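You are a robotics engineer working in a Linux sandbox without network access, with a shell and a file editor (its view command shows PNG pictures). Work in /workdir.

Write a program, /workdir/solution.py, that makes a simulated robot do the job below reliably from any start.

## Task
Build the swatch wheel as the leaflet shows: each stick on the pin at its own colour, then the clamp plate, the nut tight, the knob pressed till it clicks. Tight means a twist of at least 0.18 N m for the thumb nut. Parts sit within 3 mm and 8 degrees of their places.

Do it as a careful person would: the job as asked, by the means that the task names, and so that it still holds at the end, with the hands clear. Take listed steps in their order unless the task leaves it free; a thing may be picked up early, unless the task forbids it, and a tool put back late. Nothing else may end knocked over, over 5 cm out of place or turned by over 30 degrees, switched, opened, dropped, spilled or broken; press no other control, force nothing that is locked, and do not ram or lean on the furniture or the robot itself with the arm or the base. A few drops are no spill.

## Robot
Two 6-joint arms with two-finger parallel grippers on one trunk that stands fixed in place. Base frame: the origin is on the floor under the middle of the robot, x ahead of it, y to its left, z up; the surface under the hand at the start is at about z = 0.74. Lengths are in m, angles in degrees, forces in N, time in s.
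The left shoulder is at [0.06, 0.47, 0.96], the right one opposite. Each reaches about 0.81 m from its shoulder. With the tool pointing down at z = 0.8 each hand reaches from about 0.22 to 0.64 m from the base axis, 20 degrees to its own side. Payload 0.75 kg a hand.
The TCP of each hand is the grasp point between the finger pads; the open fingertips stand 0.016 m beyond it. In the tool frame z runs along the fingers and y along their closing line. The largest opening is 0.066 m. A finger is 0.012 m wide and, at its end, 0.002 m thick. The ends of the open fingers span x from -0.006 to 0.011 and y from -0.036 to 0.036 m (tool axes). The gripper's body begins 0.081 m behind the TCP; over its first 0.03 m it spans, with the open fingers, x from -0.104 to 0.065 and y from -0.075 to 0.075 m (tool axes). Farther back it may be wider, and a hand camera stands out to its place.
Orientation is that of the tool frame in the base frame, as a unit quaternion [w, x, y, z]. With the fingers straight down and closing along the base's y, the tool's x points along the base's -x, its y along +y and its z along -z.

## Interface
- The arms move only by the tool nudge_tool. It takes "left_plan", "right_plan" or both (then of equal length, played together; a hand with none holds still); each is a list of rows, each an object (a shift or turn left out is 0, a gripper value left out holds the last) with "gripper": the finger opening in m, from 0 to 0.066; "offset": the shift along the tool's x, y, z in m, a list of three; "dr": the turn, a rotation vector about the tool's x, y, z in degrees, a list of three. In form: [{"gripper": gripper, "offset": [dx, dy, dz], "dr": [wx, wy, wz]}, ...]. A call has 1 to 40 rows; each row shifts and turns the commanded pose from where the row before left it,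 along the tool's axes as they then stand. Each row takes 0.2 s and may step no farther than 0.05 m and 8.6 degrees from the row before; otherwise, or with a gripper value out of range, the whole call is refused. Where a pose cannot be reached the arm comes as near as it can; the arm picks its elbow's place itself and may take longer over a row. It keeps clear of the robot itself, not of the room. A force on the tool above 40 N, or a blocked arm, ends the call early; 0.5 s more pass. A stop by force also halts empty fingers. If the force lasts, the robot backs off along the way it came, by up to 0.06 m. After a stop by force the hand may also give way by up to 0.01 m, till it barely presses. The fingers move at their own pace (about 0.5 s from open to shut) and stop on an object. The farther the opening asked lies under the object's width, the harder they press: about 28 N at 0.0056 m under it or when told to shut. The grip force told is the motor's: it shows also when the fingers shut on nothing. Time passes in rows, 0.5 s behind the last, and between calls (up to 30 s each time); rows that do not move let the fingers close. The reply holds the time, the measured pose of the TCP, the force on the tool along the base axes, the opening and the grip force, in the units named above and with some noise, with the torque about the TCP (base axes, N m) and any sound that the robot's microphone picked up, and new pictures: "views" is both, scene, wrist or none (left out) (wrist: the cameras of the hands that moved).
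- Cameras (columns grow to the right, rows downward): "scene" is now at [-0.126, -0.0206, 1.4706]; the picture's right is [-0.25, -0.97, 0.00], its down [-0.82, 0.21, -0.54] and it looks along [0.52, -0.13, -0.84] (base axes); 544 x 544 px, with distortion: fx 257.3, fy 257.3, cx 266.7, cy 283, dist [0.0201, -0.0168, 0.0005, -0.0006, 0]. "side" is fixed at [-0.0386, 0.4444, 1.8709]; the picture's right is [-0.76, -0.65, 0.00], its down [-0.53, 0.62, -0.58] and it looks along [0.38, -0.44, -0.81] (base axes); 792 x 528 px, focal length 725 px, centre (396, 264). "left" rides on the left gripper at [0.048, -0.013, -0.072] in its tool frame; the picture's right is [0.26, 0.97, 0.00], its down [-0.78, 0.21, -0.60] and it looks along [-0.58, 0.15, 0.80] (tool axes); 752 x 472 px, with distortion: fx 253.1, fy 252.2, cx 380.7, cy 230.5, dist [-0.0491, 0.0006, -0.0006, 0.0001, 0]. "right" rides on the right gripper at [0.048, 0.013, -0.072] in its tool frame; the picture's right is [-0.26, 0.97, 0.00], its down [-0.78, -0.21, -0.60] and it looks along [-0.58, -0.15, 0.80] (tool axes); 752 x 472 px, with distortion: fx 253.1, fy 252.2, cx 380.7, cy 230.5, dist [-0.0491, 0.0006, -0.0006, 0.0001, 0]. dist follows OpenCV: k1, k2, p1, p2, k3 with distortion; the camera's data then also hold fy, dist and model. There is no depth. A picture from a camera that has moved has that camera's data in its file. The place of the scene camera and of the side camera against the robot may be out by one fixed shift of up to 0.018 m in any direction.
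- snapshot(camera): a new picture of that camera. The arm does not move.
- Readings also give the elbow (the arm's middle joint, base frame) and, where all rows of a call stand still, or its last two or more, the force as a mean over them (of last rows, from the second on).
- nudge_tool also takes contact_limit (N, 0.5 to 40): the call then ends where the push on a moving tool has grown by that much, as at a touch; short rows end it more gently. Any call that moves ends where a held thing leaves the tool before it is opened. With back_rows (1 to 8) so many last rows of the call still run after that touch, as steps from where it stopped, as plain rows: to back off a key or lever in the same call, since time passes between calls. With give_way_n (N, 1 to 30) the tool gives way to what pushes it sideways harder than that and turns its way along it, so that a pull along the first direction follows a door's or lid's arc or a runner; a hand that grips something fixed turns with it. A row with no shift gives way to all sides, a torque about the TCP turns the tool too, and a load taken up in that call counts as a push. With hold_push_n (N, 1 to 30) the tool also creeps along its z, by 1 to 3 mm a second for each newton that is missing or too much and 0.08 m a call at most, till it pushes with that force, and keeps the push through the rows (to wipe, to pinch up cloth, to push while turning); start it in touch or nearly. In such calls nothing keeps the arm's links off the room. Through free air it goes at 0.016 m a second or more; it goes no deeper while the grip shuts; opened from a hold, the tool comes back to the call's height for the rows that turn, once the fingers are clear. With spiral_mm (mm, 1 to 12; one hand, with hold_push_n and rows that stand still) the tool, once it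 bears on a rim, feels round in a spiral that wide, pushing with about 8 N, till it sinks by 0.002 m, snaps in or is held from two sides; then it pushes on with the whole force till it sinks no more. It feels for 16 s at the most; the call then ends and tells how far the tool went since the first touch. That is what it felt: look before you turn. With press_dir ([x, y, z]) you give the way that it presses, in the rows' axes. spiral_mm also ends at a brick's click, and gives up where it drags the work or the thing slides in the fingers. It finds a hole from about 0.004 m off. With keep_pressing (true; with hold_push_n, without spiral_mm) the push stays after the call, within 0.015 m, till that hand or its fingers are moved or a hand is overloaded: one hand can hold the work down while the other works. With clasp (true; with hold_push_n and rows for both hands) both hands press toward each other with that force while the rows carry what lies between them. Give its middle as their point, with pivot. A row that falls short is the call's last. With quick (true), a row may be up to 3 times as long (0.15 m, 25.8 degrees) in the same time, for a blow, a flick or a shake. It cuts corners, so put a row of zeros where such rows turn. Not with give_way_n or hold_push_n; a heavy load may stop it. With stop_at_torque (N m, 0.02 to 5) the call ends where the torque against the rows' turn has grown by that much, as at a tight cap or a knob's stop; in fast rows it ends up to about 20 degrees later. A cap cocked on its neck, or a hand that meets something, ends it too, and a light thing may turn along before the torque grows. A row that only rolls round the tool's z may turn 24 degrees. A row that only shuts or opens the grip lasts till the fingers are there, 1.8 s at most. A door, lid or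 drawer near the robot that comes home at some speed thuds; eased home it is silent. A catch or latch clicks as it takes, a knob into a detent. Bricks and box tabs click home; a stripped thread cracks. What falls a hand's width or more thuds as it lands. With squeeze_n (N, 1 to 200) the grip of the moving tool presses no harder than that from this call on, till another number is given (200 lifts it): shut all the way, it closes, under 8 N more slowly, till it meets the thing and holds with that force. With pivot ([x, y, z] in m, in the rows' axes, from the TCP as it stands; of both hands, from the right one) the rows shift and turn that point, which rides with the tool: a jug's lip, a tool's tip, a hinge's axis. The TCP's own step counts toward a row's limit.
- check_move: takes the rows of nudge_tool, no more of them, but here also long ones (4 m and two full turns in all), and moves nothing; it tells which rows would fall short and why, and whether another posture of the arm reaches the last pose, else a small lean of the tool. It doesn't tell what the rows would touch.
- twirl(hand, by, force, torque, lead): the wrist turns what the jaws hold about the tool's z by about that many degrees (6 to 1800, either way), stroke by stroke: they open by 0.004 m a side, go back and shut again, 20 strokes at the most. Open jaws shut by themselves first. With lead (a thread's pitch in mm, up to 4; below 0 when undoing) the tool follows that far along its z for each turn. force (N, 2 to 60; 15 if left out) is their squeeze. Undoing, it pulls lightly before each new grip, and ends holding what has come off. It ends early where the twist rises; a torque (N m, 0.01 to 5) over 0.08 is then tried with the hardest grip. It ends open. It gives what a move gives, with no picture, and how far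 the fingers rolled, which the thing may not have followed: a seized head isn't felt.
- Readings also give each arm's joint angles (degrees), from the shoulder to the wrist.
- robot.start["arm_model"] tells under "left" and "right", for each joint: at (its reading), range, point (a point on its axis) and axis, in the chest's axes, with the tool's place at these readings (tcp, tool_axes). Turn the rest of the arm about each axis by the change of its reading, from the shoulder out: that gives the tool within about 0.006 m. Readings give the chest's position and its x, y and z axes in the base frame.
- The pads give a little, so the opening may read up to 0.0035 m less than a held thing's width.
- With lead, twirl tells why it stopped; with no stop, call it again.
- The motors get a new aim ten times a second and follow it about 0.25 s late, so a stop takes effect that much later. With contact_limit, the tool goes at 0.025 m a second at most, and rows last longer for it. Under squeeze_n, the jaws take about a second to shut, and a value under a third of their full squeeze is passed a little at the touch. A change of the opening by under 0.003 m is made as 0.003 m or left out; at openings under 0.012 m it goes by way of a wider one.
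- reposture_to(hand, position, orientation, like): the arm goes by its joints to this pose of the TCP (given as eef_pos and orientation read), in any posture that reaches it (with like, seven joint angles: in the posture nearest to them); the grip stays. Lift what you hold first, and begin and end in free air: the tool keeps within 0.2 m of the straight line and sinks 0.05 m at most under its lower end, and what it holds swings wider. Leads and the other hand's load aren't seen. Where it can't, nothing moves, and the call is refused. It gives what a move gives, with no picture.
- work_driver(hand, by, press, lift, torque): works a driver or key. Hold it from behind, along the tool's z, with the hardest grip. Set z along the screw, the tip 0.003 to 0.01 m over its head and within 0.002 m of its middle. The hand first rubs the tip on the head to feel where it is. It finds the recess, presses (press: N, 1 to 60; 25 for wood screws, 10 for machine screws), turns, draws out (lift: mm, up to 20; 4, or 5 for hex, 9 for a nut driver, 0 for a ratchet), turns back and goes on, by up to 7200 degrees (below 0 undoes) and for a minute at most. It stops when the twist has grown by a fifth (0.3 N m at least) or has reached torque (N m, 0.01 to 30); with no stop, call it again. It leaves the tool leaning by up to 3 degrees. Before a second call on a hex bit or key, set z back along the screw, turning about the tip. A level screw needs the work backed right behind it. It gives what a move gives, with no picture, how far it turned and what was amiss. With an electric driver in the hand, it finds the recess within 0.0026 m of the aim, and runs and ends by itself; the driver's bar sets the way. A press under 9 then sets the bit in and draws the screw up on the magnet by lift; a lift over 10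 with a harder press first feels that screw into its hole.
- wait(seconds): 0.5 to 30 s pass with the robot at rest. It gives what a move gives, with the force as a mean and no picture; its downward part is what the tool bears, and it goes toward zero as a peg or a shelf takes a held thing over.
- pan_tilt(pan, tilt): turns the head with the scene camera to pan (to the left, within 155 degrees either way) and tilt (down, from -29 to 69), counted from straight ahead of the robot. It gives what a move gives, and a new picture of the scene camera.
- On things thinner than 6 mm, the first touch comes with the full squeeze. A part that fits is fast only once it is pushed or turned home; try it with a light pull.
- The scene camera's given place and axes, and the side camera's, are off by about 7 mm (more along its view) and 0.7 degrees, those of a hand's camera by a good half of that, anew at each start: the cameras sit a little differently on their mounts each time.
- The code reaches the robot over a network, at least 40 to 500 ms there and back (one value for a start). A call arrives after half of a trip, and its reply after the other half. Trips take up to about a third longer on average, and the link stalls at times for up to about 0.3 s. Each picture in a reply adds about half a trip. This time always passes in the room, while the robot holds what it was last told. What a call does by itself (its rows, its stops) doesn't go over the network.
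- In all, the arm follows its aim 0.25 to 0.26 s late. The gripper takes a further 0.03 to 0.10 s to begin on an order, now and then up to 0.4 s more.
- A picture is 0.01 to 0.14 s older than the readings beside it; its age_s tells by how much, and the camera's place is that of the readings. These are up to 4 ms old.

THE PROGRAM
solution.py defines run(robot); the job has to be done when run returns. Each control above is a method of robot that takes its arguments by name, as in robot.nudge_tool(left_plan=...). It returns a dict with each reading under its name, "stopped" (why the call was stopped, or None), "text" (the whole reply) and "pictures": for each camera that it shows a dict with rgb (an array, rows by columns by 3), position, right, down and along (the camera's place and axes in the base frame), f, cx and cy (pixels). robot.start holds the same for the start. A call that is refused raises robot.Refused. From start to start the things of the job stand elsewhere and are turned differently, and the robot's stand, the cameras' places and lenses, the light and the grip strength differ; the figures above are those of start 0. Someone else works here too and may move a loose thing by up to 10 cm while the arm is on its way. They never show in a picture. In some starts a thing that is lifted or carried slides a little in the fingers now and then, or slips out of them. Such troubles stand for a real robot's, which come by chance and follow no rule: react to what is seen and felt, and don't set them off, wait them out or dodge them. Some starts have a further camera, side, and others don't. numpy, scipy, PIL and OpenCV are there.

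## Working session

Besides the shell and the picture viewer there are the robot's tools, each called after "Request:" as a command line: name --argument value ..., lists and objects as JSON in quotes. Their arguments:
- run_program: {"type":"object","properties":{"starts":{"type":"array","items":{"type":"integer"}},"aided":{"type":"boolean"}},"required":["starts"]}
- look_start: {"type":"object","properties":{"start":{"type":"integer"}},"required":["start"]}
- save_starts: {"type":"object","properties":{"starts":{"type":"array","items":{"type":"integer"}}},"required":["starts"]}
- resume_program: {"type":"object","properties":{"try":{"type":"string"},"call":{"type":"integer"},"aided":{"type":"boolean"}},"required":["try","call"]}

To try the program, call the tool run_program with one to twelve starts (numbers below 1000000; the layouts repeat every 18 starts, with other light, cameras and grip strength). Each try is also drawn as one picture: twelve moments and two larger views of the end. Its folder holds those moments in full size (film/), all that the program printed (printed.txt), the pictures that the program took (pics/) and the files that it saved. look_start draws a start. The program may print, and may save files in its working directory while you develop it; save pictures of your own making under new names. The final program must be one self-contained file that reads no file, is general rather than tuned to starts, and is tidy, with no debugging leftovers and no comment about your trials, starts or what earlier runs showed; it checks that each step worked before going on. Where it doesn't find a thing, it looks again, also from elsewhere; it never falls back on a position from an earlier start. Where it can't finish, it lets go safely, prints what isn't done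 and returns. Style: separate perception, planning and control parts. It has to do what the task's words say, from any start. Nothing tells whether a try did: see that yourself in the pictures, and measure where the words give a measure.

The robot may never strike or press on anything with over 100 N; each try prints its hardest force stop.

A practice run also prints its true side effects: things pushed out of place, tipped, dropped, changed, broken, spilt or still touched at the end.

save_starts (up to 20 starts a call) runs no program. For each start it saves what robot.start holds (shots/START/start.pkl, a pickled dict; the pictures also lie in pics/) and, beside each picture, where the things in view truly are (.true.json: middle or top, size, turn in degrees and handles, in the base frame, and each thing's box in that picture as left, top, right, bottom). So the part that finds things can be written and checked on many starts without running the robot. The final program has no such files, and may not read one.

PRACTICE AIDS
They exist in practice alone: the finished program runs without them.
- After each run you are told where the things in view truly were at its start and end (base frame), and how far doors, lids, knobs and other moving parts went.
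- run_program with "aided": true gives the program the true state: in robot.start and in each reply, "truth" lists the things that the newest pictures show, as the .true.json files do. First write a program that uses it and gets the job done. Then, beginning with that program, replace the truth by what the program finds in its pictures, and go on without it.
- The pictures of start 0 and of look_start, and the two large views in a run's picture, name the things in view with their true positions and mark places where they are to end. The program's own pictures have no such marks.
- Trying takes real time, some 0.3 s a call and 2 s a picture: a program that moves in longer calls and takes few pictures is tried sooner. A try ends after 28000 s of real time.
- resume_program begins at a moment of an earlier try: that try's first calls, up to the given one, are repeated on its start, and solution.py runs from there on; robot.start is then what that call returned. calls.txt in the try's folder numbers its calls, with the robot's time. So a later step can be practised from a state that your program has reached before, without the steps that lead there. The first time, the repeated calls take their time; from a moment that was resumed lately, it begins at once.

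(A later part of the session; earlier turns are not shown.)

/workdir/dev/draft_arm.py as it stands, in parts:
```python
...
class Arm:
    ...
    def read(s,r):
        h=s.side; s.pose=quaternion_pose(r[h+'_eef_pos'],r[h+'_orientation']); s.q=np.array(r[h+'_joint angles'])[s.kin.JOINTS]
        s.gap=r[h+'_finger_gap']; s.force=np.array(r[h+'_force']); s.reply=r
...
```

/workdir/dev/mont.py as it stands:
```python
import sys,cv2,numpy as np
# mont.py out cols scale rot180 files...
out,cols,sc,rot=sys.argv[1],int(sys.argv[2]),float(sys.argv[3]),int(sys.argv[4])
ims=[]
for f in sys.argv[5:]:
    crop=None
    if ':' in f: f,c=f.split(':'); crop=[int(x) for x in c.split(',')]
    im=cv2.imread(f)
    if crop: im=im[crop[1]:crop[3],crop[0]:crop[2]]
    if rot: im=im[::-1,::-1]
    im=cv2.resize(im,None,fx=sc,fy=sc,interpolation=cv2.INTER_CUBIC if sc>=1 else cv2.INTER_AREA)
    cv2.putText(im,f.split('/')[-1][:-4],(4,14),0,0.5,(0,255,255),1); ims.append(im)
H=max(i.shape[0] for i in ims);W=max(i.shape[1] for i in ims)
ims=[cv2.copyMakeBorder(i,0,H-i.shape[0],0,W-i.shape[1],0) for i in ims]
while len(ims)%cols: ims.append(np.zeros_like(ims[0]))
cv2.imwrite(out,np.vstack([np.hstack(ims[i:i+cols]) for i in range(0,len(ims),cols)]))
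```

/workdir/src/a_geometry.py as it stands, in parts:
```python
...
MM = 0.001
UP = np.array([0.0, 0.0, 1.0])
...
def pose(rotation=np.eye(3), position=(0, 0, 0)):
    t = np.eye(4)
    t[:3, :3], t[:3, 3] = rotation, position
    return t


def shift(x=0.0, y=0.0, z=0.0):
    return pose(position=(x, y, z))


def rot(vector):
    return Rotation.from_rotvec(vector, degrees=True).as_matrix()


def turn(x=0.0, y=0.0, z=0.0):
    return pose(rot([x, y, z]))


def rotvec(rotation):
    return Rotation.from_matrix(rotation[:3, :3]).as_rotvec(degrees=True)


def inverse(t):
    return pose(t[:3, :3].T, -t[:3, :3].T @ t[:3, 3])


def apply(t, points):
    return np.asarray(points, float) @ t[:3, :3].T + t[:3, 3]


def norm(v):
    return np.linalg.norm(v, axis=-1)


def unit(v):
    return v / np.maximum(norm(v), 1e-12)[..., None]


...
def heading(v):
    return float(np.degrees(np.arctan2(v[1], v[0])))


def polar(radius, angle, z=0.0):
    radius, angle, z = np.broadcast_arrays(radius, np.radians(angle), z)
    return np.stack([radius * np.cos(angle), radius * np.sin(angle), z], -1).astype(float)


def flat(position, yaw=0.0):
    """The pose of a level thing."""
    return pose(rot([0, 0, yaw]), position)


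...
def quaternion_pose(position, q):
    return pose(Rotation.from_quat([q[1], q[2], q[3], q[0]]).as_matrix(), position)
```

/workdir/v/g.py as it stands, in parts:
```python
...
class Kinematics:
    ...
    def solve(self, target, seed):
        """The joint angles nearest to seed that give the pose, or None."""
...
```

View /workdir/v/m.png

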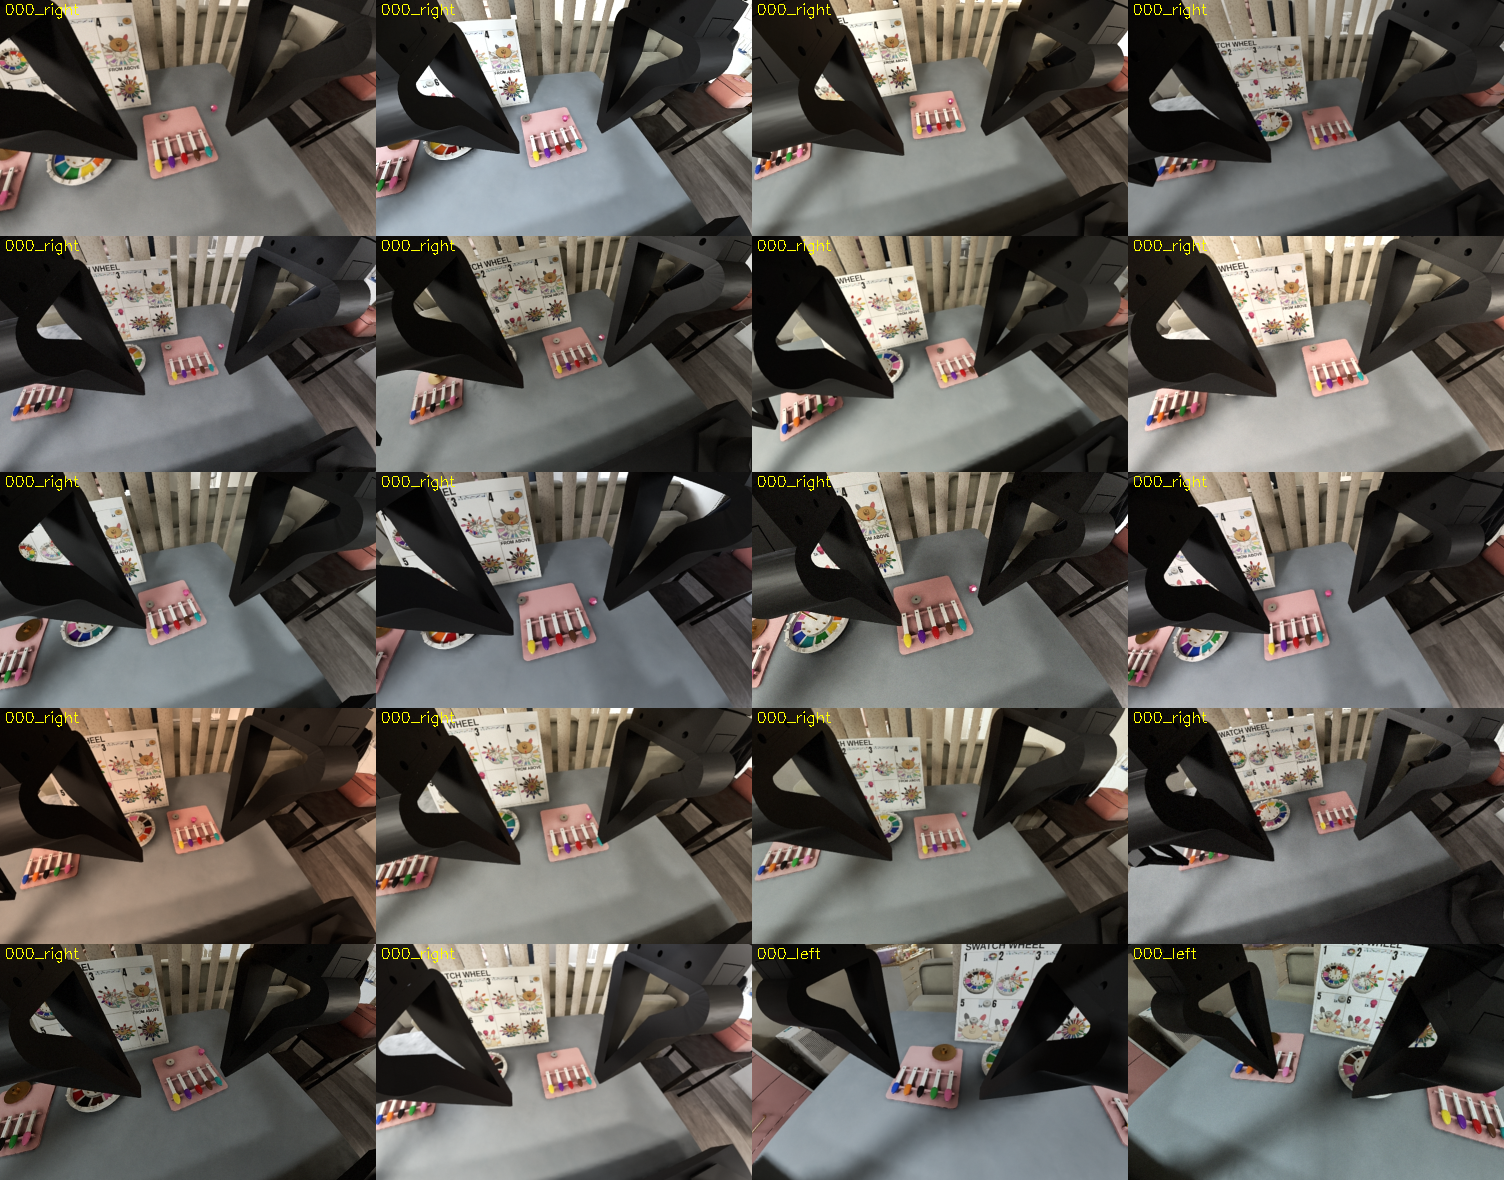

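```bash
cd /workdir && python3 dev/mont.py v/m.png 2 3.2 1 runs/002_start0/pics/010_right.png:170,0,410,270 runs/002_start0/pics/015_right.png:0,80,240,350 runs/002_start0/pics/025_left.png:170,0,410,270 runs/002_start0/pics/011_right.png:100,120,480,300
```

```text
(no output)
```

View /workdir/v/m.png

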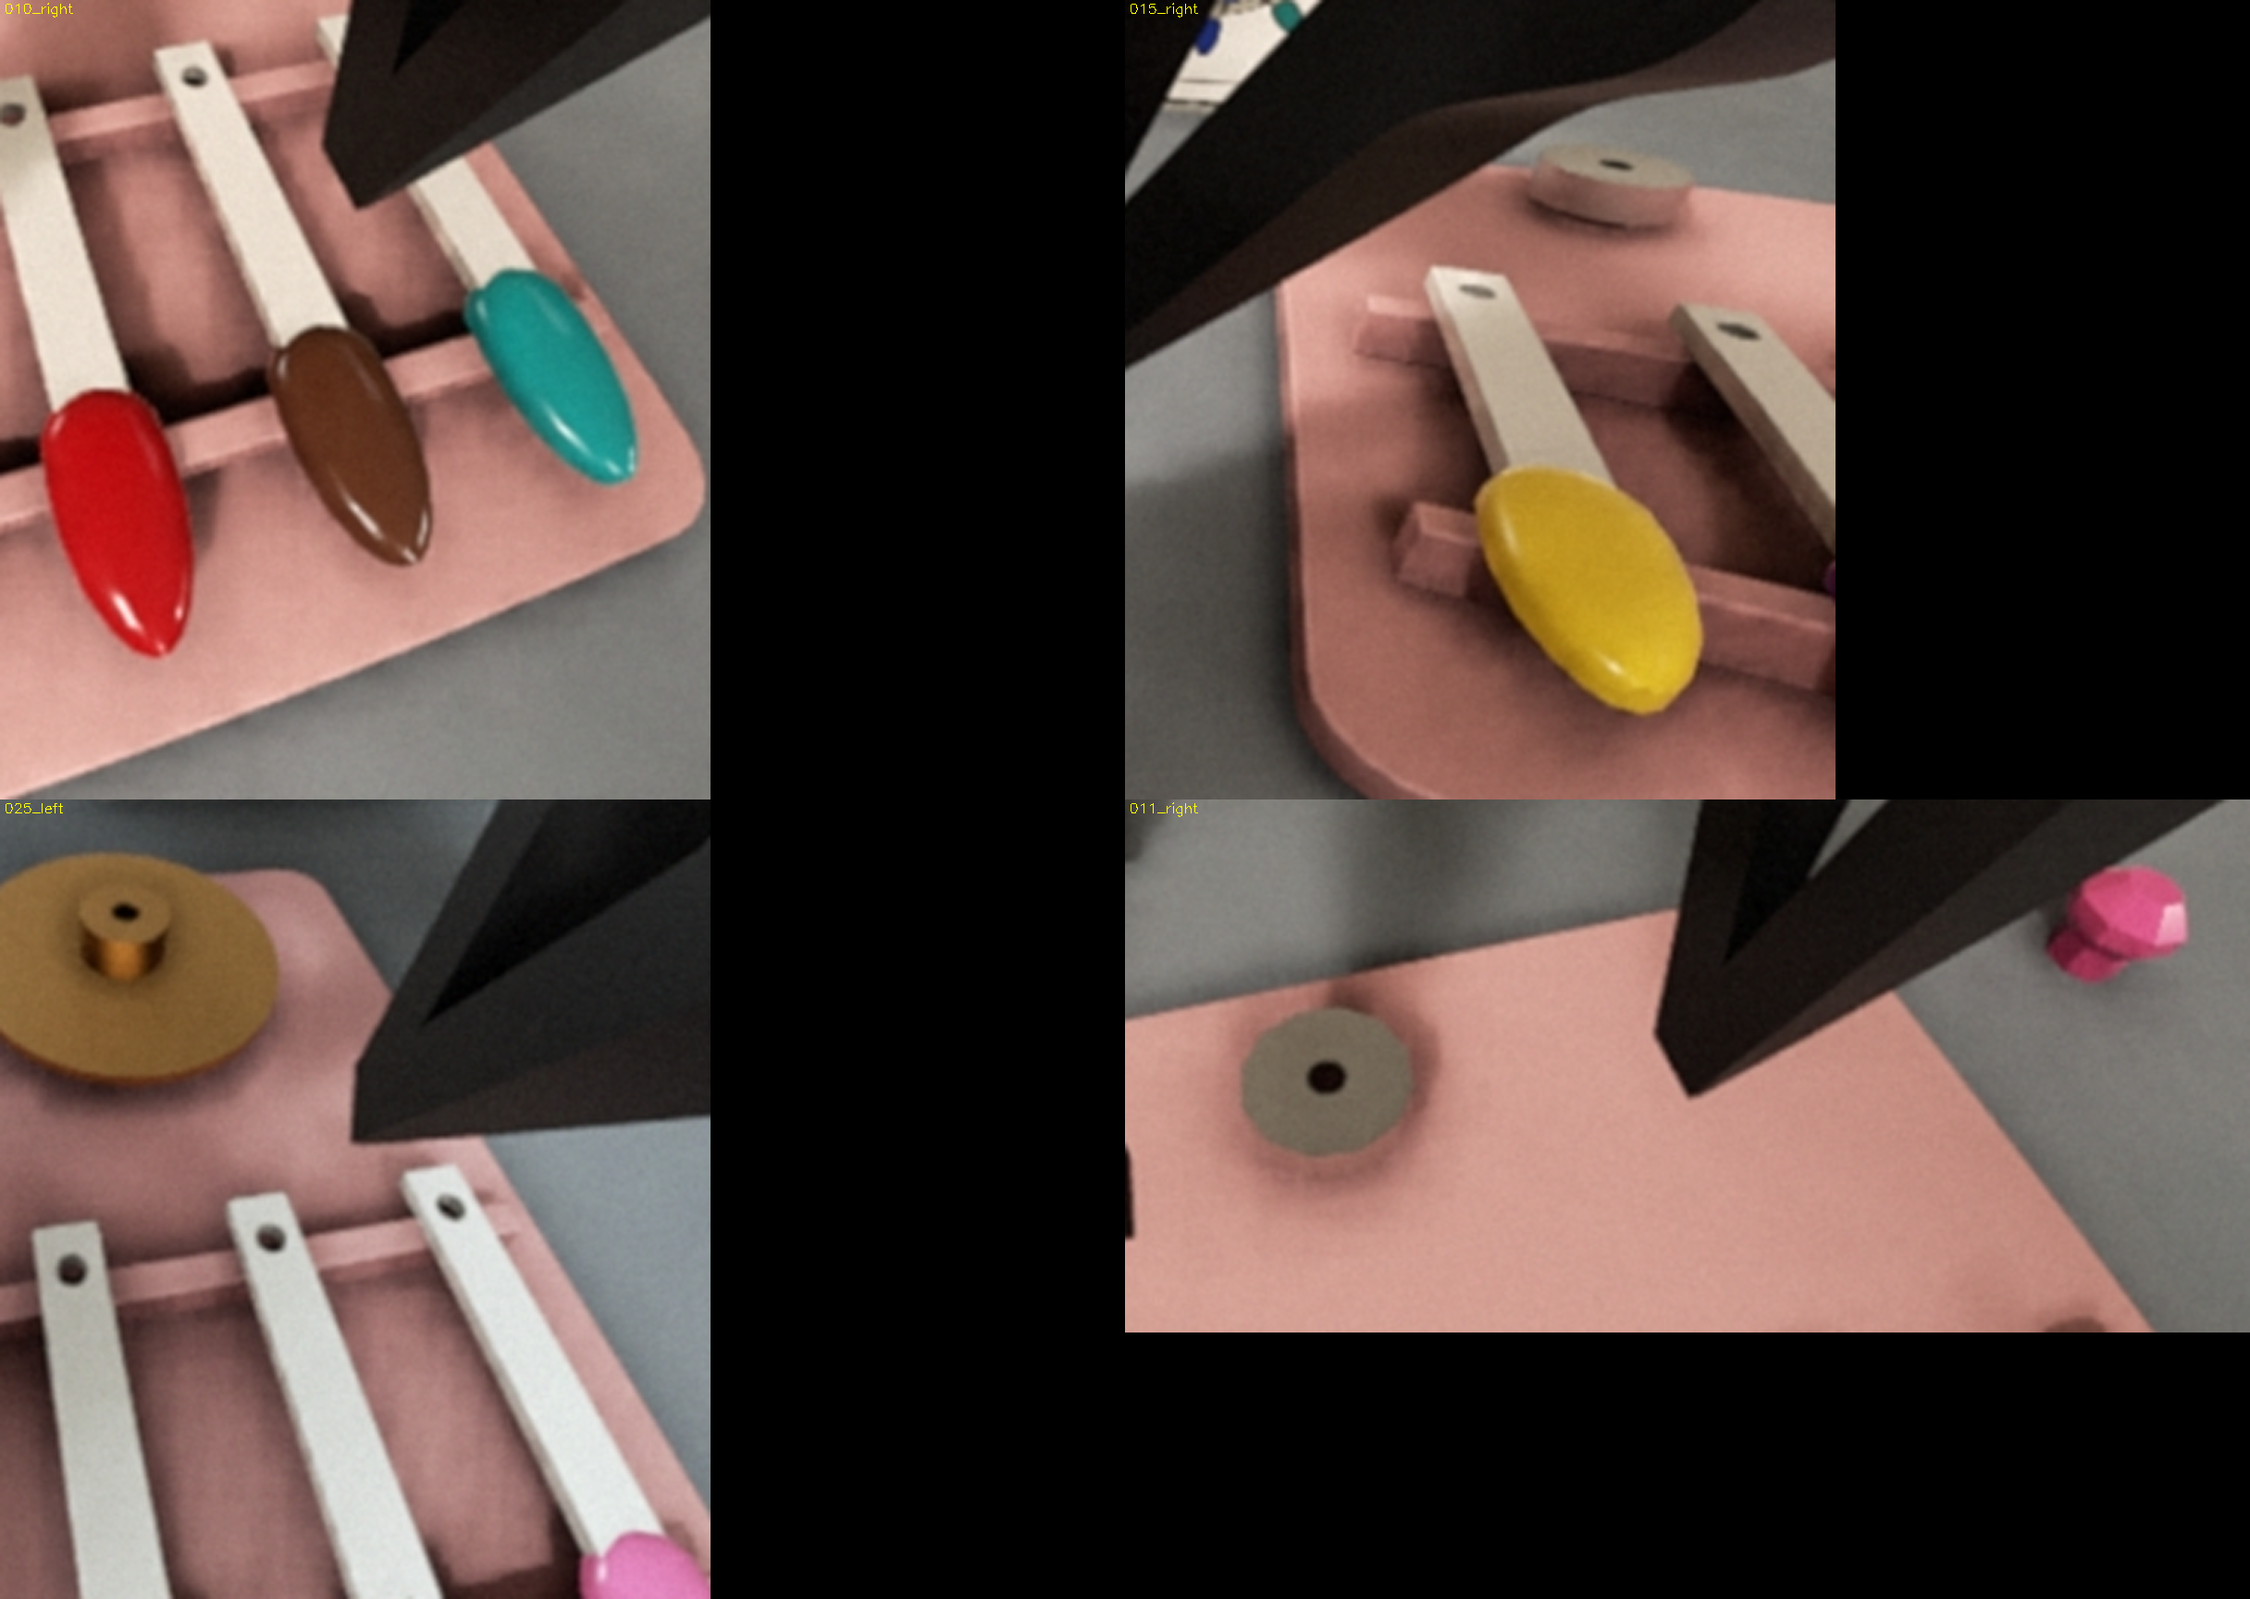

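```bash
cd /workdir && cat > src/b_parts.py <<'EOF'


# ======================================================================================
# The parts and the hand, each in its own frame
# ======================================================================================

TABLE = 0.74
BOARD = TABLE + 6 * MM
RAILS = TABLE + 16 * MM

# The wheel's origin is the middle of the hub's top; x points at the red sector, and the
# other colours follow clockwise. The leaflet puts the sticks on in this order, five a step.
COLOURS = {
    "red": (190, 20, 30), "orange": (235, 110, 25), "yellow": (235, 205, 40), "green": (40, 150, 60),
    "teal": (20, 150, 145), "blue": (25, 65, 185), "purple": (95, 30, 135), "pink": (235, 105, 165),
    "brown": (95, 50, 35), "black": (30, 30, 30),
}
HUB_HEIGHT = TABLE + 44 * MM
HUB_RADIUS, RIM_INNER, RIM_OUTER = 38.8 * MM, 70.1 * MM, 79 * MM
SECTOR_FLOOR, SECTOR_INNER, SECTOR_OUTER, SECTOR_HALF = -8.1 * MM, 41.4 * MM, 68 * MM, 15.0
PIN_CIRCLE, PIN_HEIGHT = 32 * MM, 7.5 * MM
POST_RADIUS, POST_HEIGHT = 3 * MM, 45 * MM

# A stick's origin is the middle of its hole on the underside; x points at the nail.
STICK_WIDTH, STICK_THICKNESS, STICK_HOLE = 12 * MM, 3 * MM, 2.6 * MM
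STICK_END, NAIL_START, NAIL_TIP, NAIL_WIDTH = -9 * MM, 46 * MM, 82 * MM, 18 * MM

# A finger, from the inner face of the one on the tool's +y side: the tip's corners on the camera's
# side and on the far side, and the directions of the two edges that rise from them.
TIP_NEAR, TIP_FAR = np.array([8.8, 0, 16]) * MM, np.array([-0.9, 0, 16]) * MM
TIP_THICKNESS = np.array([0, 2.39, 0]) * MM
EDGE_NEAR, EDGE_FAR = np.array([5.81, 13.49, -30]) * MM, np.array([-11.1, 3.12, -30]) * MM
WIDE_OPEN = 0.066


def seat(colour):
    """Where the stick of a colour belongs on the wheel."""
    return turn(z=-36.0 * list(COLOURS).index(colour)) @ shift(PIN_CIRCLE)
EOF
cat > src/c1_view.py <<'EOF'


# ======================================================================================
# Perception: pictures, and the fitting of known outlines to them
# ======================================================================================

def camera_pose(picture):
    axes = np.array([picture["right"], picture["down"], picture["along"]]).T
    return pose(Rotation.from_matrix(axes).as_matrix(), picture["position"])


def hue_and_light(rgb):
    """A colour space in which shade counts for little."""
    root = np.sqrt(np.maximum(rgb, 0) / 255 + 0.02, dtype=np.float32)
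    light = root.mean(-1, keepdims=True)
    return np.concatenate([2 * (root - light), 0.5 * light], -1)


class View:
    """A picture, the place it was taken from, and the outlines of what is known to block the sight."""

    def __init__(self, picture, place, gain=1.0):
        self.rgb = (picture["rgb"] * gain).astype(np.float32)
        self.white = self.rgb.min(2)
        self.place, self.eye = place, place[:3, 3]
        self.focal = np.array([picture["f"], picture.get("fy", picture["f"])])
        self.centre = np.array([picture["cx"], picture["cy"]])
        self.distortion = picture.get("dist", (0, 0, 0, 0, 0))
        self.screens = []

    def _slopes(self, points):
        local = (points - self.eye) @ self.place[:3, :3]
        return np.clip(local[..., :2] / np.maximum(local[..., 2:], 1e-3), -30, 30)

    def _pixels(self, slopes):
        x, y = slopes[..., 0], slopes[..., 1]
        k1, k2, p1, p2, k3 = self.distortion
        r = np.minimum(x * x + y * y, 6.0)
        scale = 1 + r * (k1 + r * (k2 + r * k3))
        bent = [x * scale + 2 * p1 * x * y + p2 * (r + 2 * x * x), y * scale + 2 * p2 * x * y + p1 * (r + 2 * y * y)]
        return np.stack(bent, -1) * self.focal + self.centre

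    def project(self, points):
        return self._pixels(self._slopes(points))

    def behind(self, *solids):
        """The same view, less what these convex solids (sets of points) hide."""
        view = copy.copy(self)
        view.screens = list(self.screens)
        for solid in solids:
            corners = cv2.convexHull(self._slopes(solid).astype(np.float32))[:, 0].astype(float)
            normals = unit(np.roll(corners, -1, 0) - corners) @ [[0, -1], [1, 0]]
            view.screens.append((normals, (normals * corners).sum(1)))
        return view

    def sees(self, points, margin=2.0):
        slopes = self._slopes(points)
        pixels = self._pixels(slopes)
        seen = ((pixels > margin) & (pixels < np.array(self.white.shape[::-1]) - 1 - margin)).all(-1)
        for normals, offsets in self.screens:
            seen &= (slopes @ normals.T - offsets).max(-1) > margin / self.focal[0]
        return seen

    @staticmethod
    def sample(image, pixels):
        grid = pixels.reshape(-1, pixels.shape[-2], 2).astype(np.float32)
        values = cv2.remap(image, grid[..., 0], grid[..., 1], cv2.INTER_LINEAR, borderMode=cv2.BORDER_REPLICATE)
        return values.reshape(pixels.shape[:-1] + image.shape[2:])

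    def colours(self, points):
        return self.sample(self.rgb, self.project(points))

    def plan(self, centre, span, step):
        """The level plane through a point as seen from above: its points, their colours, and which are seen."""
        offsets = np.arange(-span, span + step / 2, step)
        points = centre + np.stack(np.broadcast_arrays(offsets[:, None], offsets, 0.0), -1)
        return points, self.colours(points), self.sees(points)

    def find_edges(self, channel, edges, reach, contrast):
        """Looks across each edge for the channel's steepest rise, or steepest change if it has several layers."""
        points, tangents, rises = edges
        pixels = self.project(points)
        along = unit(self.project(points + 1e-4 * tangents) - pixels)
        across = along @ [[0, 1], [-1, 0]]
        across *= np.where((across * (self.project(points + 1e-4 * rises) - pixels)).sum(1) < 0, -1, 1)[:, None]
        steps = np.arange(-reach - 1, reach + 1.01, 0.25)
        lines = pixels[:, None] + steps[:, None] * across[:, None]
        profiles = np.mean([self.sample(channel, lines + k * along[:, None]) for k in (-1, 0, 1)], 0)
        slopes, steps = profiles[:, 8:] - profiles[:, :-8], steps[4:-4]
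        slopes = cv2.blur(norm(slopes) if slopes.ndim == 3 else slopes, (3, 1))
        peaks = (slopes[:, 1:-1] >= slopes[:, :-2]) & (slopes[:, 1:-1] > slopes[:, 2:])
        best = 1 + (slopes[:, 1:-1] * peaks * np.exp(-0.5 * (steps[1:-1] / reach) ** 2)).argmax(1)
        rows = np.arange(len(points))
        before, top, after = (slopes[rows, best + k] for k in (-1, 0, 1))
        offsets = steps[best] + 0.25 * np.clip(0.5 * (before - after) / (before - 2 * top + after - 1e-9), -1, 1)
        return pixels + offsets[:, None] * across, across, peaks[rows, best - 1] & (top > contrast)


def level_edges(points, rises):
    """Edges that run level: their points, their directions, and the directions in which the channel rises."""
    rises = np.broadcast_to(rises, points.shape)
    return np.stack([points, np.cross(rises, UP), rises])


def straight_edge(start, end, rise, count):
    points = np.linspace(start, end, count)
    return np.stack(np.broadcast_arrays(points, unit(points[-1] - points[0]), np.array(rise, float)))


def round_edge(radius, z, outward, angles=np.arange(0, 360, 10)):
    return level_edges(polar(radius, angles, z), polar(outward, angles))


def joined(edges):
    return np.concatenate(edges, axis=1)


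class Fit(NamedTuple):
    pose: np.ndarray
    support: float          # the share of the visible outline that was found
    count: int              # how many points of it were found
    doubt: np.ndarray       # standard deviations of the shift and the turn


def fit_outline(view, channel, contrast, outline, guess, doubt, reaches=(8, 5, 3, 2, 2), prior=None):
    """Moves a thing till its outline lies on the picture's edges.

    outline gives the edges seen from a point in the thing's frame; doubt is how far the
    thing may be from the prior pose, as shifts and turns about its own axes.
    """
    prior, t = guess if prior is None else prior, guess
    nudges = [pose(rot(np.degrees(d[3:])), d[:3]) for d in 1e-5 * np.eye(6)]
    scale = np.r_[doubt[:3], np.radians(doubt[3:])]
    for reach in reaches:
        edges = outline(apply(inverse(t), view.eye))
        edges = edges[:, view.sees(apply(t, edges[0]), reach + 1)]
        if edges.shape[1] < 6:
            return Fit(t, 0.0, 0, np.array(doubt))
        placed = apply(t, edges[0]), edges[1] @ t[:3, :3].T, edges[2] @ t[:3, :3].T
        pixels, across, found = view.find_edges(channel, placed, reach, contrast)

        def misses(at):
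            return ((view.project(apply(at, edges[0])) - pixels) * across).sum(1)

        for _ in range(4):
            miss = misses(t)
            jacobian = np.stack([(misses(t @ nudge) - miss) / 1e-5 for nudge in nudges], 1) * scale
            weights = found / (1 + (4 * miss / reach) ** 2) ** 1.5 / (0.35 * reach) ** 2
            away = inverse(prior) @ t
            away = np.r_[away[:3, 3], np.radians(rotvec(away))] / scale
            normal = jacobian.T @ (jacobian * weights[:, None]) + np.eye(6)
            step = -np.linalg.solve(normal, jacobian.T @ (weights * miss) + away) * scale
            t = t @ pose(rot(np.degrees(step[3:])), step[:3])
    close = found & (np.abs(misses(t)) < 0.9)
    return Fit(t, float(close.mean()), int(close.sum()), np.sqrt(np.diag(np.linalg.inv(normal))) * doubt)


def peaks_of(score, count, radius):
    """Row and column of the highest separate peaks."""
    size = 2 * radius + 1
    rows, columns = np.nonzero((score == cv2.dilate(score, np.ones((size, size)))) & (score > 0))
    order = np.argsort(-score[rows, columns])[:count]
    return list(zip(rows[order], columns[order]))


# ---- The hand's own fingers ----------------------------------------------------------

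def finger_solids(gap):
    """Both fingers as convex solids in the tool frame."""
    near = TIP_NEAR + TIP_THICKNESS
    finger = np.array([TIP_NEAR, near, TIP_FAR, near + 2 * EDGE_NEAR, TIP_FAR + 2.4 * EDGE_FAR,
                       TIP_NEAR + 2.1 * EDGE_NEAR * [1, 0, 1], TIP_FAR + 2.4 * EDGE_FAR * [1, 0, 1]])
    return [(finger + [0, gap / 2, 0]) * [1, side, 1] for side in (-1, 1)]


def finger_outline(gap):
    near, edges = TIP_NEAR + TIP_THICKNESS, []
    for start, end, outward, count in ((TIP_NEAR, TIP_FAR, (0, -0.3, 1), 6),
                                       (TIP_FAR, TIP_FAR + EDGE_FAR, (-1, -0.3, 0.5), 12),
                                       (near, near + EDGE_NEAR, (1, 0.3, 0.5), 12)):
        edge = straight_edge(start + 0.1 * (end - start), start + 0.85 * (end - start), outward, count)
        edge[0, :, 1] += gap / 2
        edges += [edge, edge * [1, -1, 1]]
    return joined(edges)


def true_mount(picture, mount, gap):
    """Where the camera really sits in the tool frame, from the look of the fingers; None if they are unclear."""
    view = View(picture, mount)
    light, edges = view.rgb.max(2), finger_outline(gap)
    grid = np.arange(-12, 12.1, 1.5) * MM
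    shifts = np.stack(np.meshgrid(grid, grid, grid), -1).reshape(-1, 1, 3)
    inside, outside = (view.sample(np.log(light + 30), view.project(edges[0] + side * MM * edges[2] + shifts))
                       for side in (-1, 1))
    guess = shift(*shifts[np.minimum(outside - inside, 0.6).mean(1).argmax(), 0])
    fit = fit_outline(view, light, 12, lambda eye: edges, guess, [0.01] * 3 + [0.01] * 3, (5, 3, 2, 2))
    return inverse(fit.pose) @ mount if fit.support > 0.75 else None


def white_balance(picture, place):
    """Gains that make the bare table a standard grey."""
    view = View(picture, place)
    _, colours, seen = view.plan(np.array([0.36, place[1, 3] / 2, TABLE]), 0.12, 0.004)
    colours = colours[seen]
    light = colours.mean(1)
    return np.array([128, 132, 134]) / np.median(colours[light > 0.6 * np.percentile(light, 80)], 0)
EOF
cat > src/c2_wheel.py <<'EOF'


# ---- The wheel -----------------------------------------------------------------------

def wheel_outline(eye):
    """The borders of the coloured sectors, and the hub and rim where they cut across them."""
    floor, tops = [], []
    for middle in np.arange(0, 360, 36):
        arc = middle + np.linspace(-12.5, 12.5, 8)
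        for side in (-1, 1):
            angle = middle + side * SECTOR_HALF
            floor.append(level_edges(polar(np.linspace(44, 66, 10) * MM, angle, SECTOR_FLOOR),
                                     polar(side, angle + 90)))
        floor += [round_edge(SECTOR_INNER, SECTOR_FLOOR, -1, arc), round_edge(SECTOR_OUTER, SECTOR_FLOOR, 1, arc)]
        tops += [round_edge(HUB_RADIUS, 0, -1, arc), round_edge(RIM_INNER, 0, 1, arc)]
    floor, tops = joined(floor), joined(tops)

    def sighted(points, z):
        return (points + (eye - points) * ((z - points[:, 2]) / (eye[2] - points[:, 2]))[:, None])[:, :2]

    over, under = norm(sighted(floor[0], 0)), sighted(tops[0], SECTOR_FLOOR)
    off_middle = np.abs((np.degrees(np.arctan2(under[:, 1], under[:, 0])) + 18) % 36 - 18)
    on_colour = (norm(under) > SECTOR_INNER + MM) & (norm(under) < SECTOR_OUTER - MM) & (off_middle < SECTOR_HALF - 1.5)
    return joined([floor[:, (over > HUB_RADIUS + MM) & (over < RIM_INNER - MM)], tops[:, on_colour]])


def wheel_guesses(view, near, span, yaws, count=3):
    """The likeliest poses of the wheel about a place, from its ring of colours."""
    step = 3 * MM
    cells = int(SECTOR_OUTER / step)
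    points, colours, seen = view.plan(near + UP * SECTOR_FLOOR, span + cells * step, step)
    picture = hue_and_light(colours)
    picture = (picture - np.float32([0, 0, 0, 0.3])) * seen[..., None]
    palette = hue_and_light(np.array(list(COLOURS.values())))
    palette -= palette.mean(0)
    x, y = np.mgrid[-cells:cells + 1, -cells:cells + 1] * step
    ring = (np.abs(np.hypot(x, y) - 54 * MM) < 12 * MM)[..., None]
    scores = []
    for yaw in yaws:
        sector = np.round((yaw - np.degrees(np.arctan2(y, x))) / 36).astype(int) % 10
        scores.append(cv2.matchTemplate(picture, palette[sector] * ring, cv2.TM_CCORR))
    scores = np.array(scores)
    return [flat(points[row + cells, column + cells] - UP * SECTOR_FLOOR, yaws[scores[:, row, column].argmax()])
            for row, column in peaks_of(scores.max(0), count, 3)]


def stick_solid(t):
    """A stick's shaft and nail as convex solids."""
    def box(x0, x1, width, height):
        return apply(t, [(x, y, z) for x in (x0, x1) for y in (-width / 2, width / 2) for z in (0, height)])
    return [box(STICK_END, NAIL_START, STICK_WIDTH, STICK_THICKNESS), box(NAIL_START, NAIL_TIP, NAIL_WIDTH, 6 * MM)]


def fit_wheel(view, guess, placed=(), tilt_doubt=5.0):
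    """The wheel's pose near a guess, with these colours' sticks on it."""
    t, doubt = guess, [0.01, 0.01, 0.015, tilt_doubt, tilt_doubt, 8]
    for reaches in ((8, 6, 4), (3, 2, 2)):
        clear = view.behind(*(stick_solid(t @ seat(colour))[0] for colour in placed))
        fit = fit_outline(clear, view.white, 25, wheel_outline, t, doubt, reaches, guess)
        t = fit.pose
    return fit


def find_wheel(view, expected, placed=(), span=0.02, swing=12):
    """The wheel within span and swing of a pose, or None."""
    yaws = heading(expected[:3, 0]) + np.arange(-swing, swing + 1, 4)
    best = None
    for lift in (0, -8 * MM, 8 * MM):
        for guess in wheel_guesses(view, expected[:3, 3] + UP * lift, span, yaws):
            fit = fit_wheel(view, guess, placed)
            if fit.count >= 50 and fit.support > (best.support if best else 0.6):
                best = fit
            if best and best.support > 0.8:
                return best
    return best
EOF
sed -i '1i import copy\nfrom typing import NamedTuple\n' src/a_geometry.py
cat > dev/lib.py <<'EOF'
import glob,json,pickle,time,sys,os
for _f in sorted(glob.glob('/workdir/src/[a-d]*.py')): exec(compile(open(_f).read(),_f,'exec'))
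np.set_printoptions(precision=4, suppress=True, linewidth=170)
def load(path):
    d=json.load(open(path[:-4]+'.json')); d['rgb']=cv2.imread(path)[:,:,::-1].copy(); return d
def shot(i): return pickle.load(open(f'/workdir/shots/{i}/start.pkl','rb'))
def tool_of(r,h): return quaternion_pose(r[h+'_eef_pos'],r[h+'_orientation'])
def draw(view,items,box=None,sc=3):
    im=np.clip(view.rgb,0,255).astype(np.uint8); im=cv2.resize(im,None,fx=sc,fy=sc,interpolation=cv2.INTER_CUBIC)
    for pts,col in items:
        for u in view.project(np.asarray(pts)): 
            if abs(u).max()<5000: cv2.circle(im,tuple(int(round(v*16)) for v in (u+0.5)*sc-0.5),int(10*sc**.5),col,-1,cv2.LINE_AA,4)
    if box is not None: im=im[max(0,box[1]*sc):box[3]*sc,max(0,box[0]*sc):box[2]*sc]
    return im
def save(name,ims,cols=1):
    H=max(i.shape[0] for i in ims);W=max(i.shape[1] for i in ims)
    ims=[cv2.copyMakeBorder(np.clip(i,0,255).astype(np.uint8),0,H-i.shape[0],0,W-i.shape[1],0) for i in ims]
    while len(ims)%cols: ims.append(np.zeros_like(ims[0]))
    cv2.imwrite(name,np.vstack([np.hstack(ims[i:i+cols]) for i in range(0,len(ims),cols)])[:,:,::-1])
def show(t): return '%s tilt(%.1f %.1f) yaw %.1f'%(np.round(t[:3,3]*1e3,1),*np.degrees(t[:2,2]),heading(t[:3,0]))
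EOF
cat > dev/u1.py <<'EOF'
from lib import *
for i in range(18):
    s=shot(i); o=[]
    for h in('left','right'):
        p=s['pictures'][h]; m=inverse(tool_of(s,h))@camera_pose(p); t0=time.time(); mm=true_mount(p,m,0.066)
        o.append((None if mm is None else np.round((mm[:3,3]-m[:3,3])*1e3,1),np.round(white_balance(p,camera_pose(p)),2)))
    p=s['pictures']['scene']; print(i,o,np.round(white_balance(p,camera_pose(p)),2),round(time.time()-t0,2))
s=shot(0); p=s['pictures']['right']; m=inverse(tool_of(s,'right'))@camera_pose(p); mm=true_mount(p,m,0.066)
ims=[]
for n,g in((135,66),(136,40),(138,20),(139,12)):
    v=View(load(f'runs/003_start0/pics/{n}_right.png'),mm).behind(*finger_solids(g*MM))
    P=np.stack(np.meshgrid(np.arange(-.6,.2,.003),np.arange(-.4,.4,.003),0.06),-1).reshape(-1,3)
    ims.append(draw(v,[(P[v.sees(P)],(0,255,0))],sc=1))
save('v/a.png',ims,2)
EOF
python3 dev/u1.py
```

```text
0 [(array([-2.5,  2.5,  3.1]), array([0.88, 0.86, 0.85])), (array([-3.6, -2.1,  7.9]), array([0.88, 0.91, 0.96]))] [0.87 0.89 0.94] 0.2
1 [(array([0.7, 0.7, 0.8]), array([1.02, 0.98, 0.95])), (array([ 4.5, -0. , -1.6]), array([0.76, 0.73, 0.7 ]))] [0.98 0.96 0.94] 0.21
2 [(array([ 3.7, -0.8, -5.3]), array([1.08, 0.99, 1.  ])), (None, array([0.86, 0.86, 0.9 ]))] [0.97 1.   1.09] 0.2
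3 [(None, array([0.8 , 0.83, 0.85])), (array([-2.8, -0.3, -0.4]), array([1.08, 1.09, 1.11]))] [1.01 1.03 1.04] 0.19
4 [(array([ 3.7, -0.8, -7.2]), array([0.92, 0.92, 0.91])), (None, array([0.95, 0.96, 0.95]))] [1.07 1.03 1.  ] 0.2
5 [(array([-4.4, -1.6,  1.6]), array([0.84, 0.85, 0.89])), (array([2.4, 3.8, 3.1]), array([1.04, 1.04, 1.08]))] [1.13 1.15 1.19] 0.19
6 [(array([ 3.2, -2.1, -2. ]), array([0.79, 0.8 , 0.82])), (array([-2. , -2.3, -2. ]), array([0.76, 0.76, 0.8 ]))] [0.85 0.82 0.82] 0.19
7 [(array([-0.5,  2.1,  0.5]), array([0.76, 0.76, 0.78])), (array([-3.6,  3.9,  1.7]), array([0.67, 0.7 , 0.73]))] [0.78 0.77 0.78] 0.19
8 [(array([ 1.7, -3.2, -3.8]), array([0.94, 0.92, 0.92])), (array([-1.2,  2.8,  4.2]), array([0.91, 0.88, 0.88]))] [1.04 0.97 0.94] 0.19
9 [(array([0.5, 0.6, 4.3]), array([1.  , 1.03, 1.03])), (array([-6. , -2.1,  8.4]), array([0.98, 0.95, 0.93]))] [1.04 1.05 1.05] 0.19
10 [(array([ 2.2,  6.7, -0.9]), array([1.06, 1.11, 1.22])), (array([ 3.3,  4.6, -2.6]), array([0.92, 0.92, 0.97]))] [1.05 1.04 1.1 ] 0.21
11 [(None, array([0.86, 0.85, 0.84])), (array([-0.1, -2.1, -5. ]), array([0.8 , 0.8 , 0.79]))] [0.97 0.95 0.93] 0.2
12 [(array([ 7.5,  0.1, -5.2]), array([1.  , 0.98, 0.98])), (array([ 4. , -0.5, -1.4]), array([0.82, 0.99, 1.16]))] [1.   1.05 1.09] 0.29
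13 [(array([-7.1,  3.4,  3.5]), array([0.87, 0.86, 0.88])), (array([ 2.3, -0.2, -2.6]), array([0.81, 0.83, 0.88]))] [0.96 0.93 0.95] 0.2
14 [(None, array([0.94, 0.97, 1.03])), (array([ 3.6, -1.3,  2.6]), array([0.96, 0.96, 1.02]))] [0.95 1.   1.08] 0.19
15 [(None, array([0.87, 0.89, 0.9 ])), (array([2.3, 2.8, 2. ]), array([0.91, 0.92, 0.93]))] [1.3  1.31 1.35] 0.2
16 [(array([-1.2,  3.4,  8.7]), array([1.32, 1.35, 1.43])), (array([ 3.9, -0.9,  0.3]), array([1.42, 1.39, 1.42]))] [1.   1.04 1.12] 0.2
17 [(array([-1.7,  2.4, -3.8]), array([0.85, 0.87, 0.88])), (array([-1.4, -5. ,  0.2]), array([0.76, 0.78, 0.81]))] [0.97 1.01 1.03] 0.19
```

View /workdir/v/a.png

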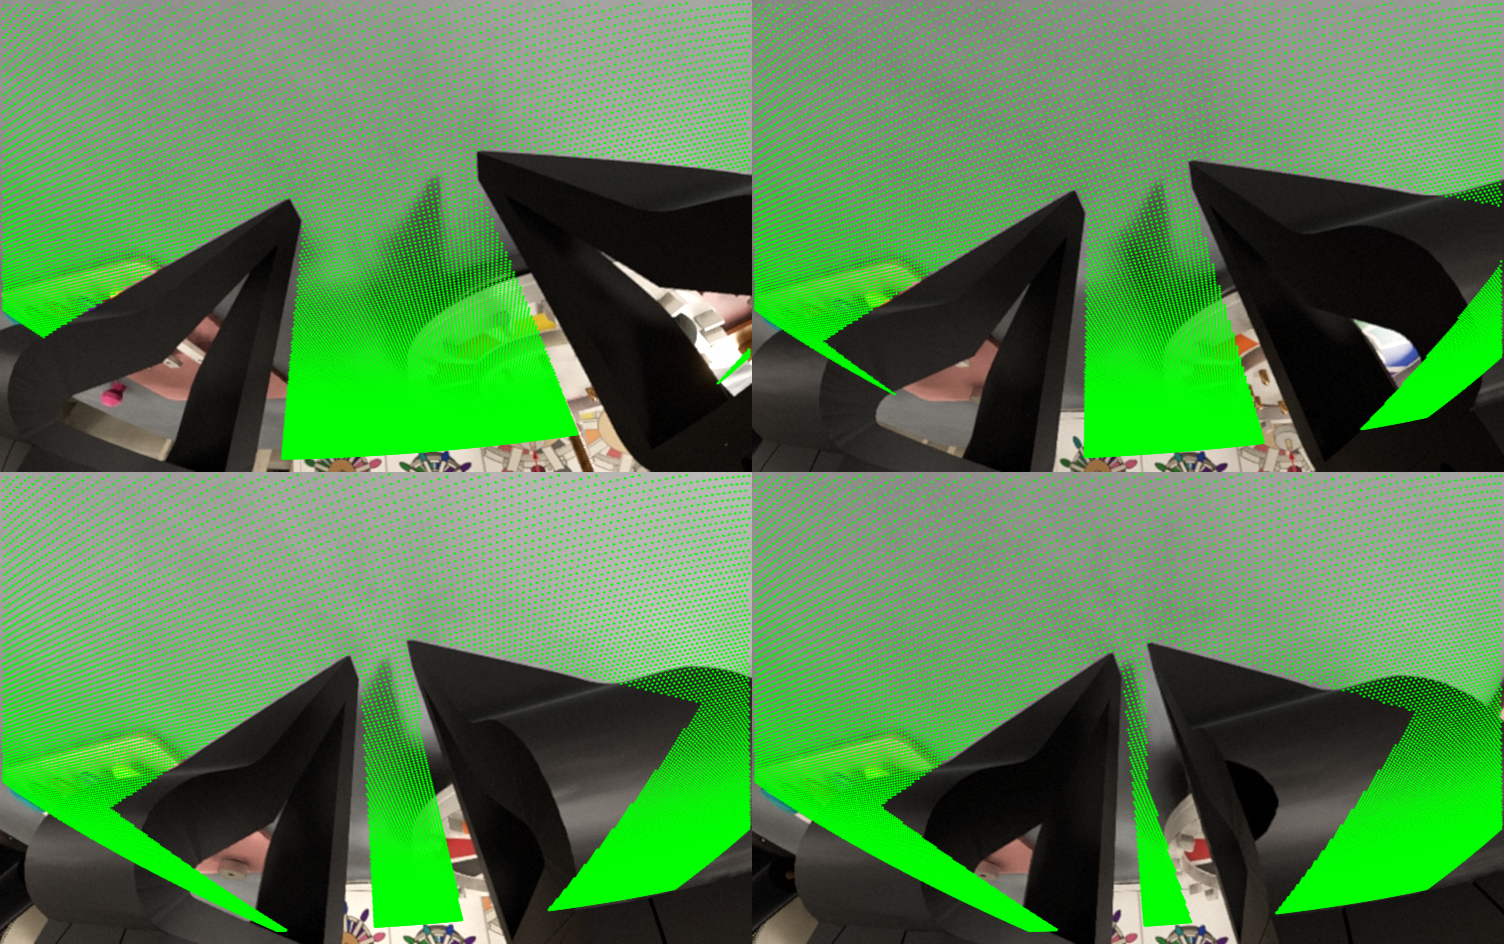

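```bash
cd /workdir && cat runs/006_start4/printed.txt | cut -c1-200; tail -5 runs/006_start4/calls.txt | cut -c1-300; python3 - <<'EOF'
import pickle
L=pickle.load(open('runs/004_start4/log.pkl','rb'))
for i in (10,20,23): print(L[i][1].keys(), L[i][2].keys()); print(L[i][2]['text'][:300])
EOF
```

```text
1  pos [359.7 317.1 946.2] aim-q [-0.3 -1.1  0.6 -0.3 -0.6 -0.4] q [ 26.9   0.6 111.6   0.3  68.9  26.9] F [ 9.  -4.4  0.2] gap 0.0659 0.0  []
lin8 m.5 mean [ 4.29  1.88  4.08  0.19 -0.17  1.15  0.25 -0.52  0.24] 
    std [0.45 0.74 1.2  0.06 0.23 0.22 0.14 0.09 0.18]
lin16 m.5 mean [ 3.16  0.79  5.05  0.16  0.07  0.85  0.18 -0.67  0.53] 
    std [0.95 0.87 1.72 0.09 0.4  0.47 0.12 0.16 0.11]
lin3 m2 mean [ 1.69 -0.6   9.21  0.09  1.03 -0.11  0.18 -0.47  0.5 ] 
    std [0.52 0.61 0.54 0.06 0.13 0.31 0.1  0.19 0.13]
lin2 m.5 mean [ 0.73 -1.04  6.99  0.03  1.12 -0.73  0.18  0.11  0.48] 
    std [0.49 0.7  1.26 0.09 0.13 0.26 0.12 0.22 0.13]
lin8 m1 mean [ 0.47 -1.97  8.3   0.1   1.26 -0.71  0.16 -0.22  0.58] 
    std [0.59 0.7  1.04 0.05 0.15 0.26 0.12 0.18 0.11]
waist
[[-0.2 -0.2 -0.2 -0.2 -0.2 -0.2 -0.1 -0.  -0.2 -0.2 -0.2 -0.1 -0.1 -0.2]
 [ 0.5  0.9  1.4  1.9  1.9  1.9  2.1  2.6  2.9  2.9  3.3  3.9  4.3  4.2]
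 [-0.9 -0.9 -0.7 -0.7 -0.7 -0.7 -0.8 -0.8 -0.9 -0.9 -0.9 -0.9 -0.9 -2. ]]
shoulder
[[ 0.   0.1 -1.  -0.9 -0.9 -1.4 -1.2 -0.6 -0.6 -0.8 -0.9 -2.1 -2.1 -2.1]
 [ 0.   0.3  0.7  0.7  0.7  0.9  0.9  0.9  0.9  0.8  1.2  1.1  1.2  1.2]
 [-0.1 -0.4 -0.7 -0.7 -0.7 -1.9 -1.9 -2.8 -2.8 -3.5 -3.6 -6.  -6.3 -6.3]]
elbow
[[ 0.   0.3 -1.4 -1.  -0.9 -1.7 -1.7 -1.9 -1.9 -4.1 -4.2 -4.2 -4.2 -4.6]
 [ 0.  -0.1 -0.  -0.  -0.1  0.1 -0.2  0.   0.  -0.1 -0.3 -0.3 -0.3 -0.1]
 [ 0.  -0.2 -2.4 -2.5 -2.5 -4.  -4.  -4.1 -4.2 -7.  -7.1 -7.1 -7.1 -7.4]]
pitch
[[ 0.   0.  -0.1 -0.1  0.1 -0.  -0.  -0.   1.3  1.4  1.4  1.4  1.4  2.2]
 [ 0.   0.   0.   0.   0.5  0.4  0.4  0.4  0.8  0.7  0.7  0.7  0.7  0.7]
 [ 0.   0.   0.   0.  -0.2 -0.2 -0.2 -0.2 -0.3 -0.4 -0.4 -0.4 -0.4 -3. ]]
94 156.0 s nudge_tool
95 156.8 s nudge_tool
96 157.6 s nudge_tool
97 158.4 s nudge_tool
98 159.2 s nudge_tool
dict_keys(['right_plan', 'views']) dict_keys(['stopped', 'text', 'clock', 'left_eef_pos', 'left_orientation', 'left_force', 'left_mean force', 'left_ft_torque', 'left_finger_gap', 'left_grasp_force', 'left_joint angles', 'left_elbow', 'right_eef_pos', 'right_orientation', 'right_force', 'right_mean force', 'right_ft_torque', 'right_finger_gap', 'right_grasp_force', 'right_joint angles', 'right_elbow', "right joints allow a turn about the tool's z of", 'chest position', 'chest axes', 'head pan, tilt', 'truth', 'pictures'])
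clock: 22.7
left_eef_pos: [0.3599, 0.3182, 0.9463]
left_orientation: [-0.01, -0.002, 1.0, 0.002]
left_force: [8.2, -3.7, 0.4]
left_mean force: [8.19, -4.7, 0.26]
left_ft_torque: [0.18, 0.2, 0.0]
left_finger_gap: 0.0659
left_grasp_force: 0.1
left_joint angles: [26.7, 0.5, 0.0, 111.7, 0.3, 68.9, 26.7]
dict_keys(['right_plan', 'views']) dict_keys(['stopped', 'text', 'clock', 'left_eef_pos', 'left_orientation', 'left_force', 'left_ft_torque', 'left_finger_gap', 'left_grasp_force', 'left_joint angles', 'left_elbow', 'right_eef_pos', 'right_orientation', 'right_force', 'right_ft_torque', 'right_finger_gap', 'right_grasp_force', 'right_joint angles', 'right_elbow', "right joints allow a turn about the tool's z of", 'chest position', 'chest axes', 'head pan, tilt', 'stopped in row 7 (right hand)', 'truth', 'pictures'])
clock: 40.8
left_eef_pos: [0.3599, 0.3184, 0.9463]
left_orientation: [-0.01, -0.003, 1.0, 0.002]
left_force: [0.6, -0.9, 0.6]
left_ft_torque: [0.11, 0.26, 0.0]
left_finger_gap: 0.0659
left_grasp_force: 0.0
left_joint angles: [26.6, 0.5, 0.0, 111.8, 0.4, 68.9, 26.7]
left_elbow: [0.1161, 0.4422, 1.259
dict_keys(['right_plan']) dict_keys(['stopped', 'text', 'clock', 'left_eef_pos', 'left_orientation', 'left_force', 'left_mean force', 'left_ft_torque', 'left_finger_gap', 'left_grasp_force', 'left_joint angles', 'left_elbow', 'right_eef_pos', 'right_orientation', 'right_force', 'right_mean force', 'right_ft_torque', 'right_finger_gap', 'right_grasp_force', 'right_joint angles', 'right_elbow', "right joints allow a turn about the tool's z of", 'chest position', 'chest axes', 'head pan, tilt', 'truth', 'pictures'])
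clock: 51.6
left_eef_pos: [0.3599, 0.3184, 0.9463]
left_orientation: [-0.01, -0.003, 1.0, 0.002]
left_force: [1.8, -0.8, 0.6]
left_mean force: [0.9, -0.46, 1.18]
left_ft_torque: [0.11, 0.21, -0.02]
left_finger_gap: 0.0659
left_grasp_force: 0.0
left_joint angles: [26.6, 0.5, 0.0, 111.8, 0.4, 68.9, 26
```

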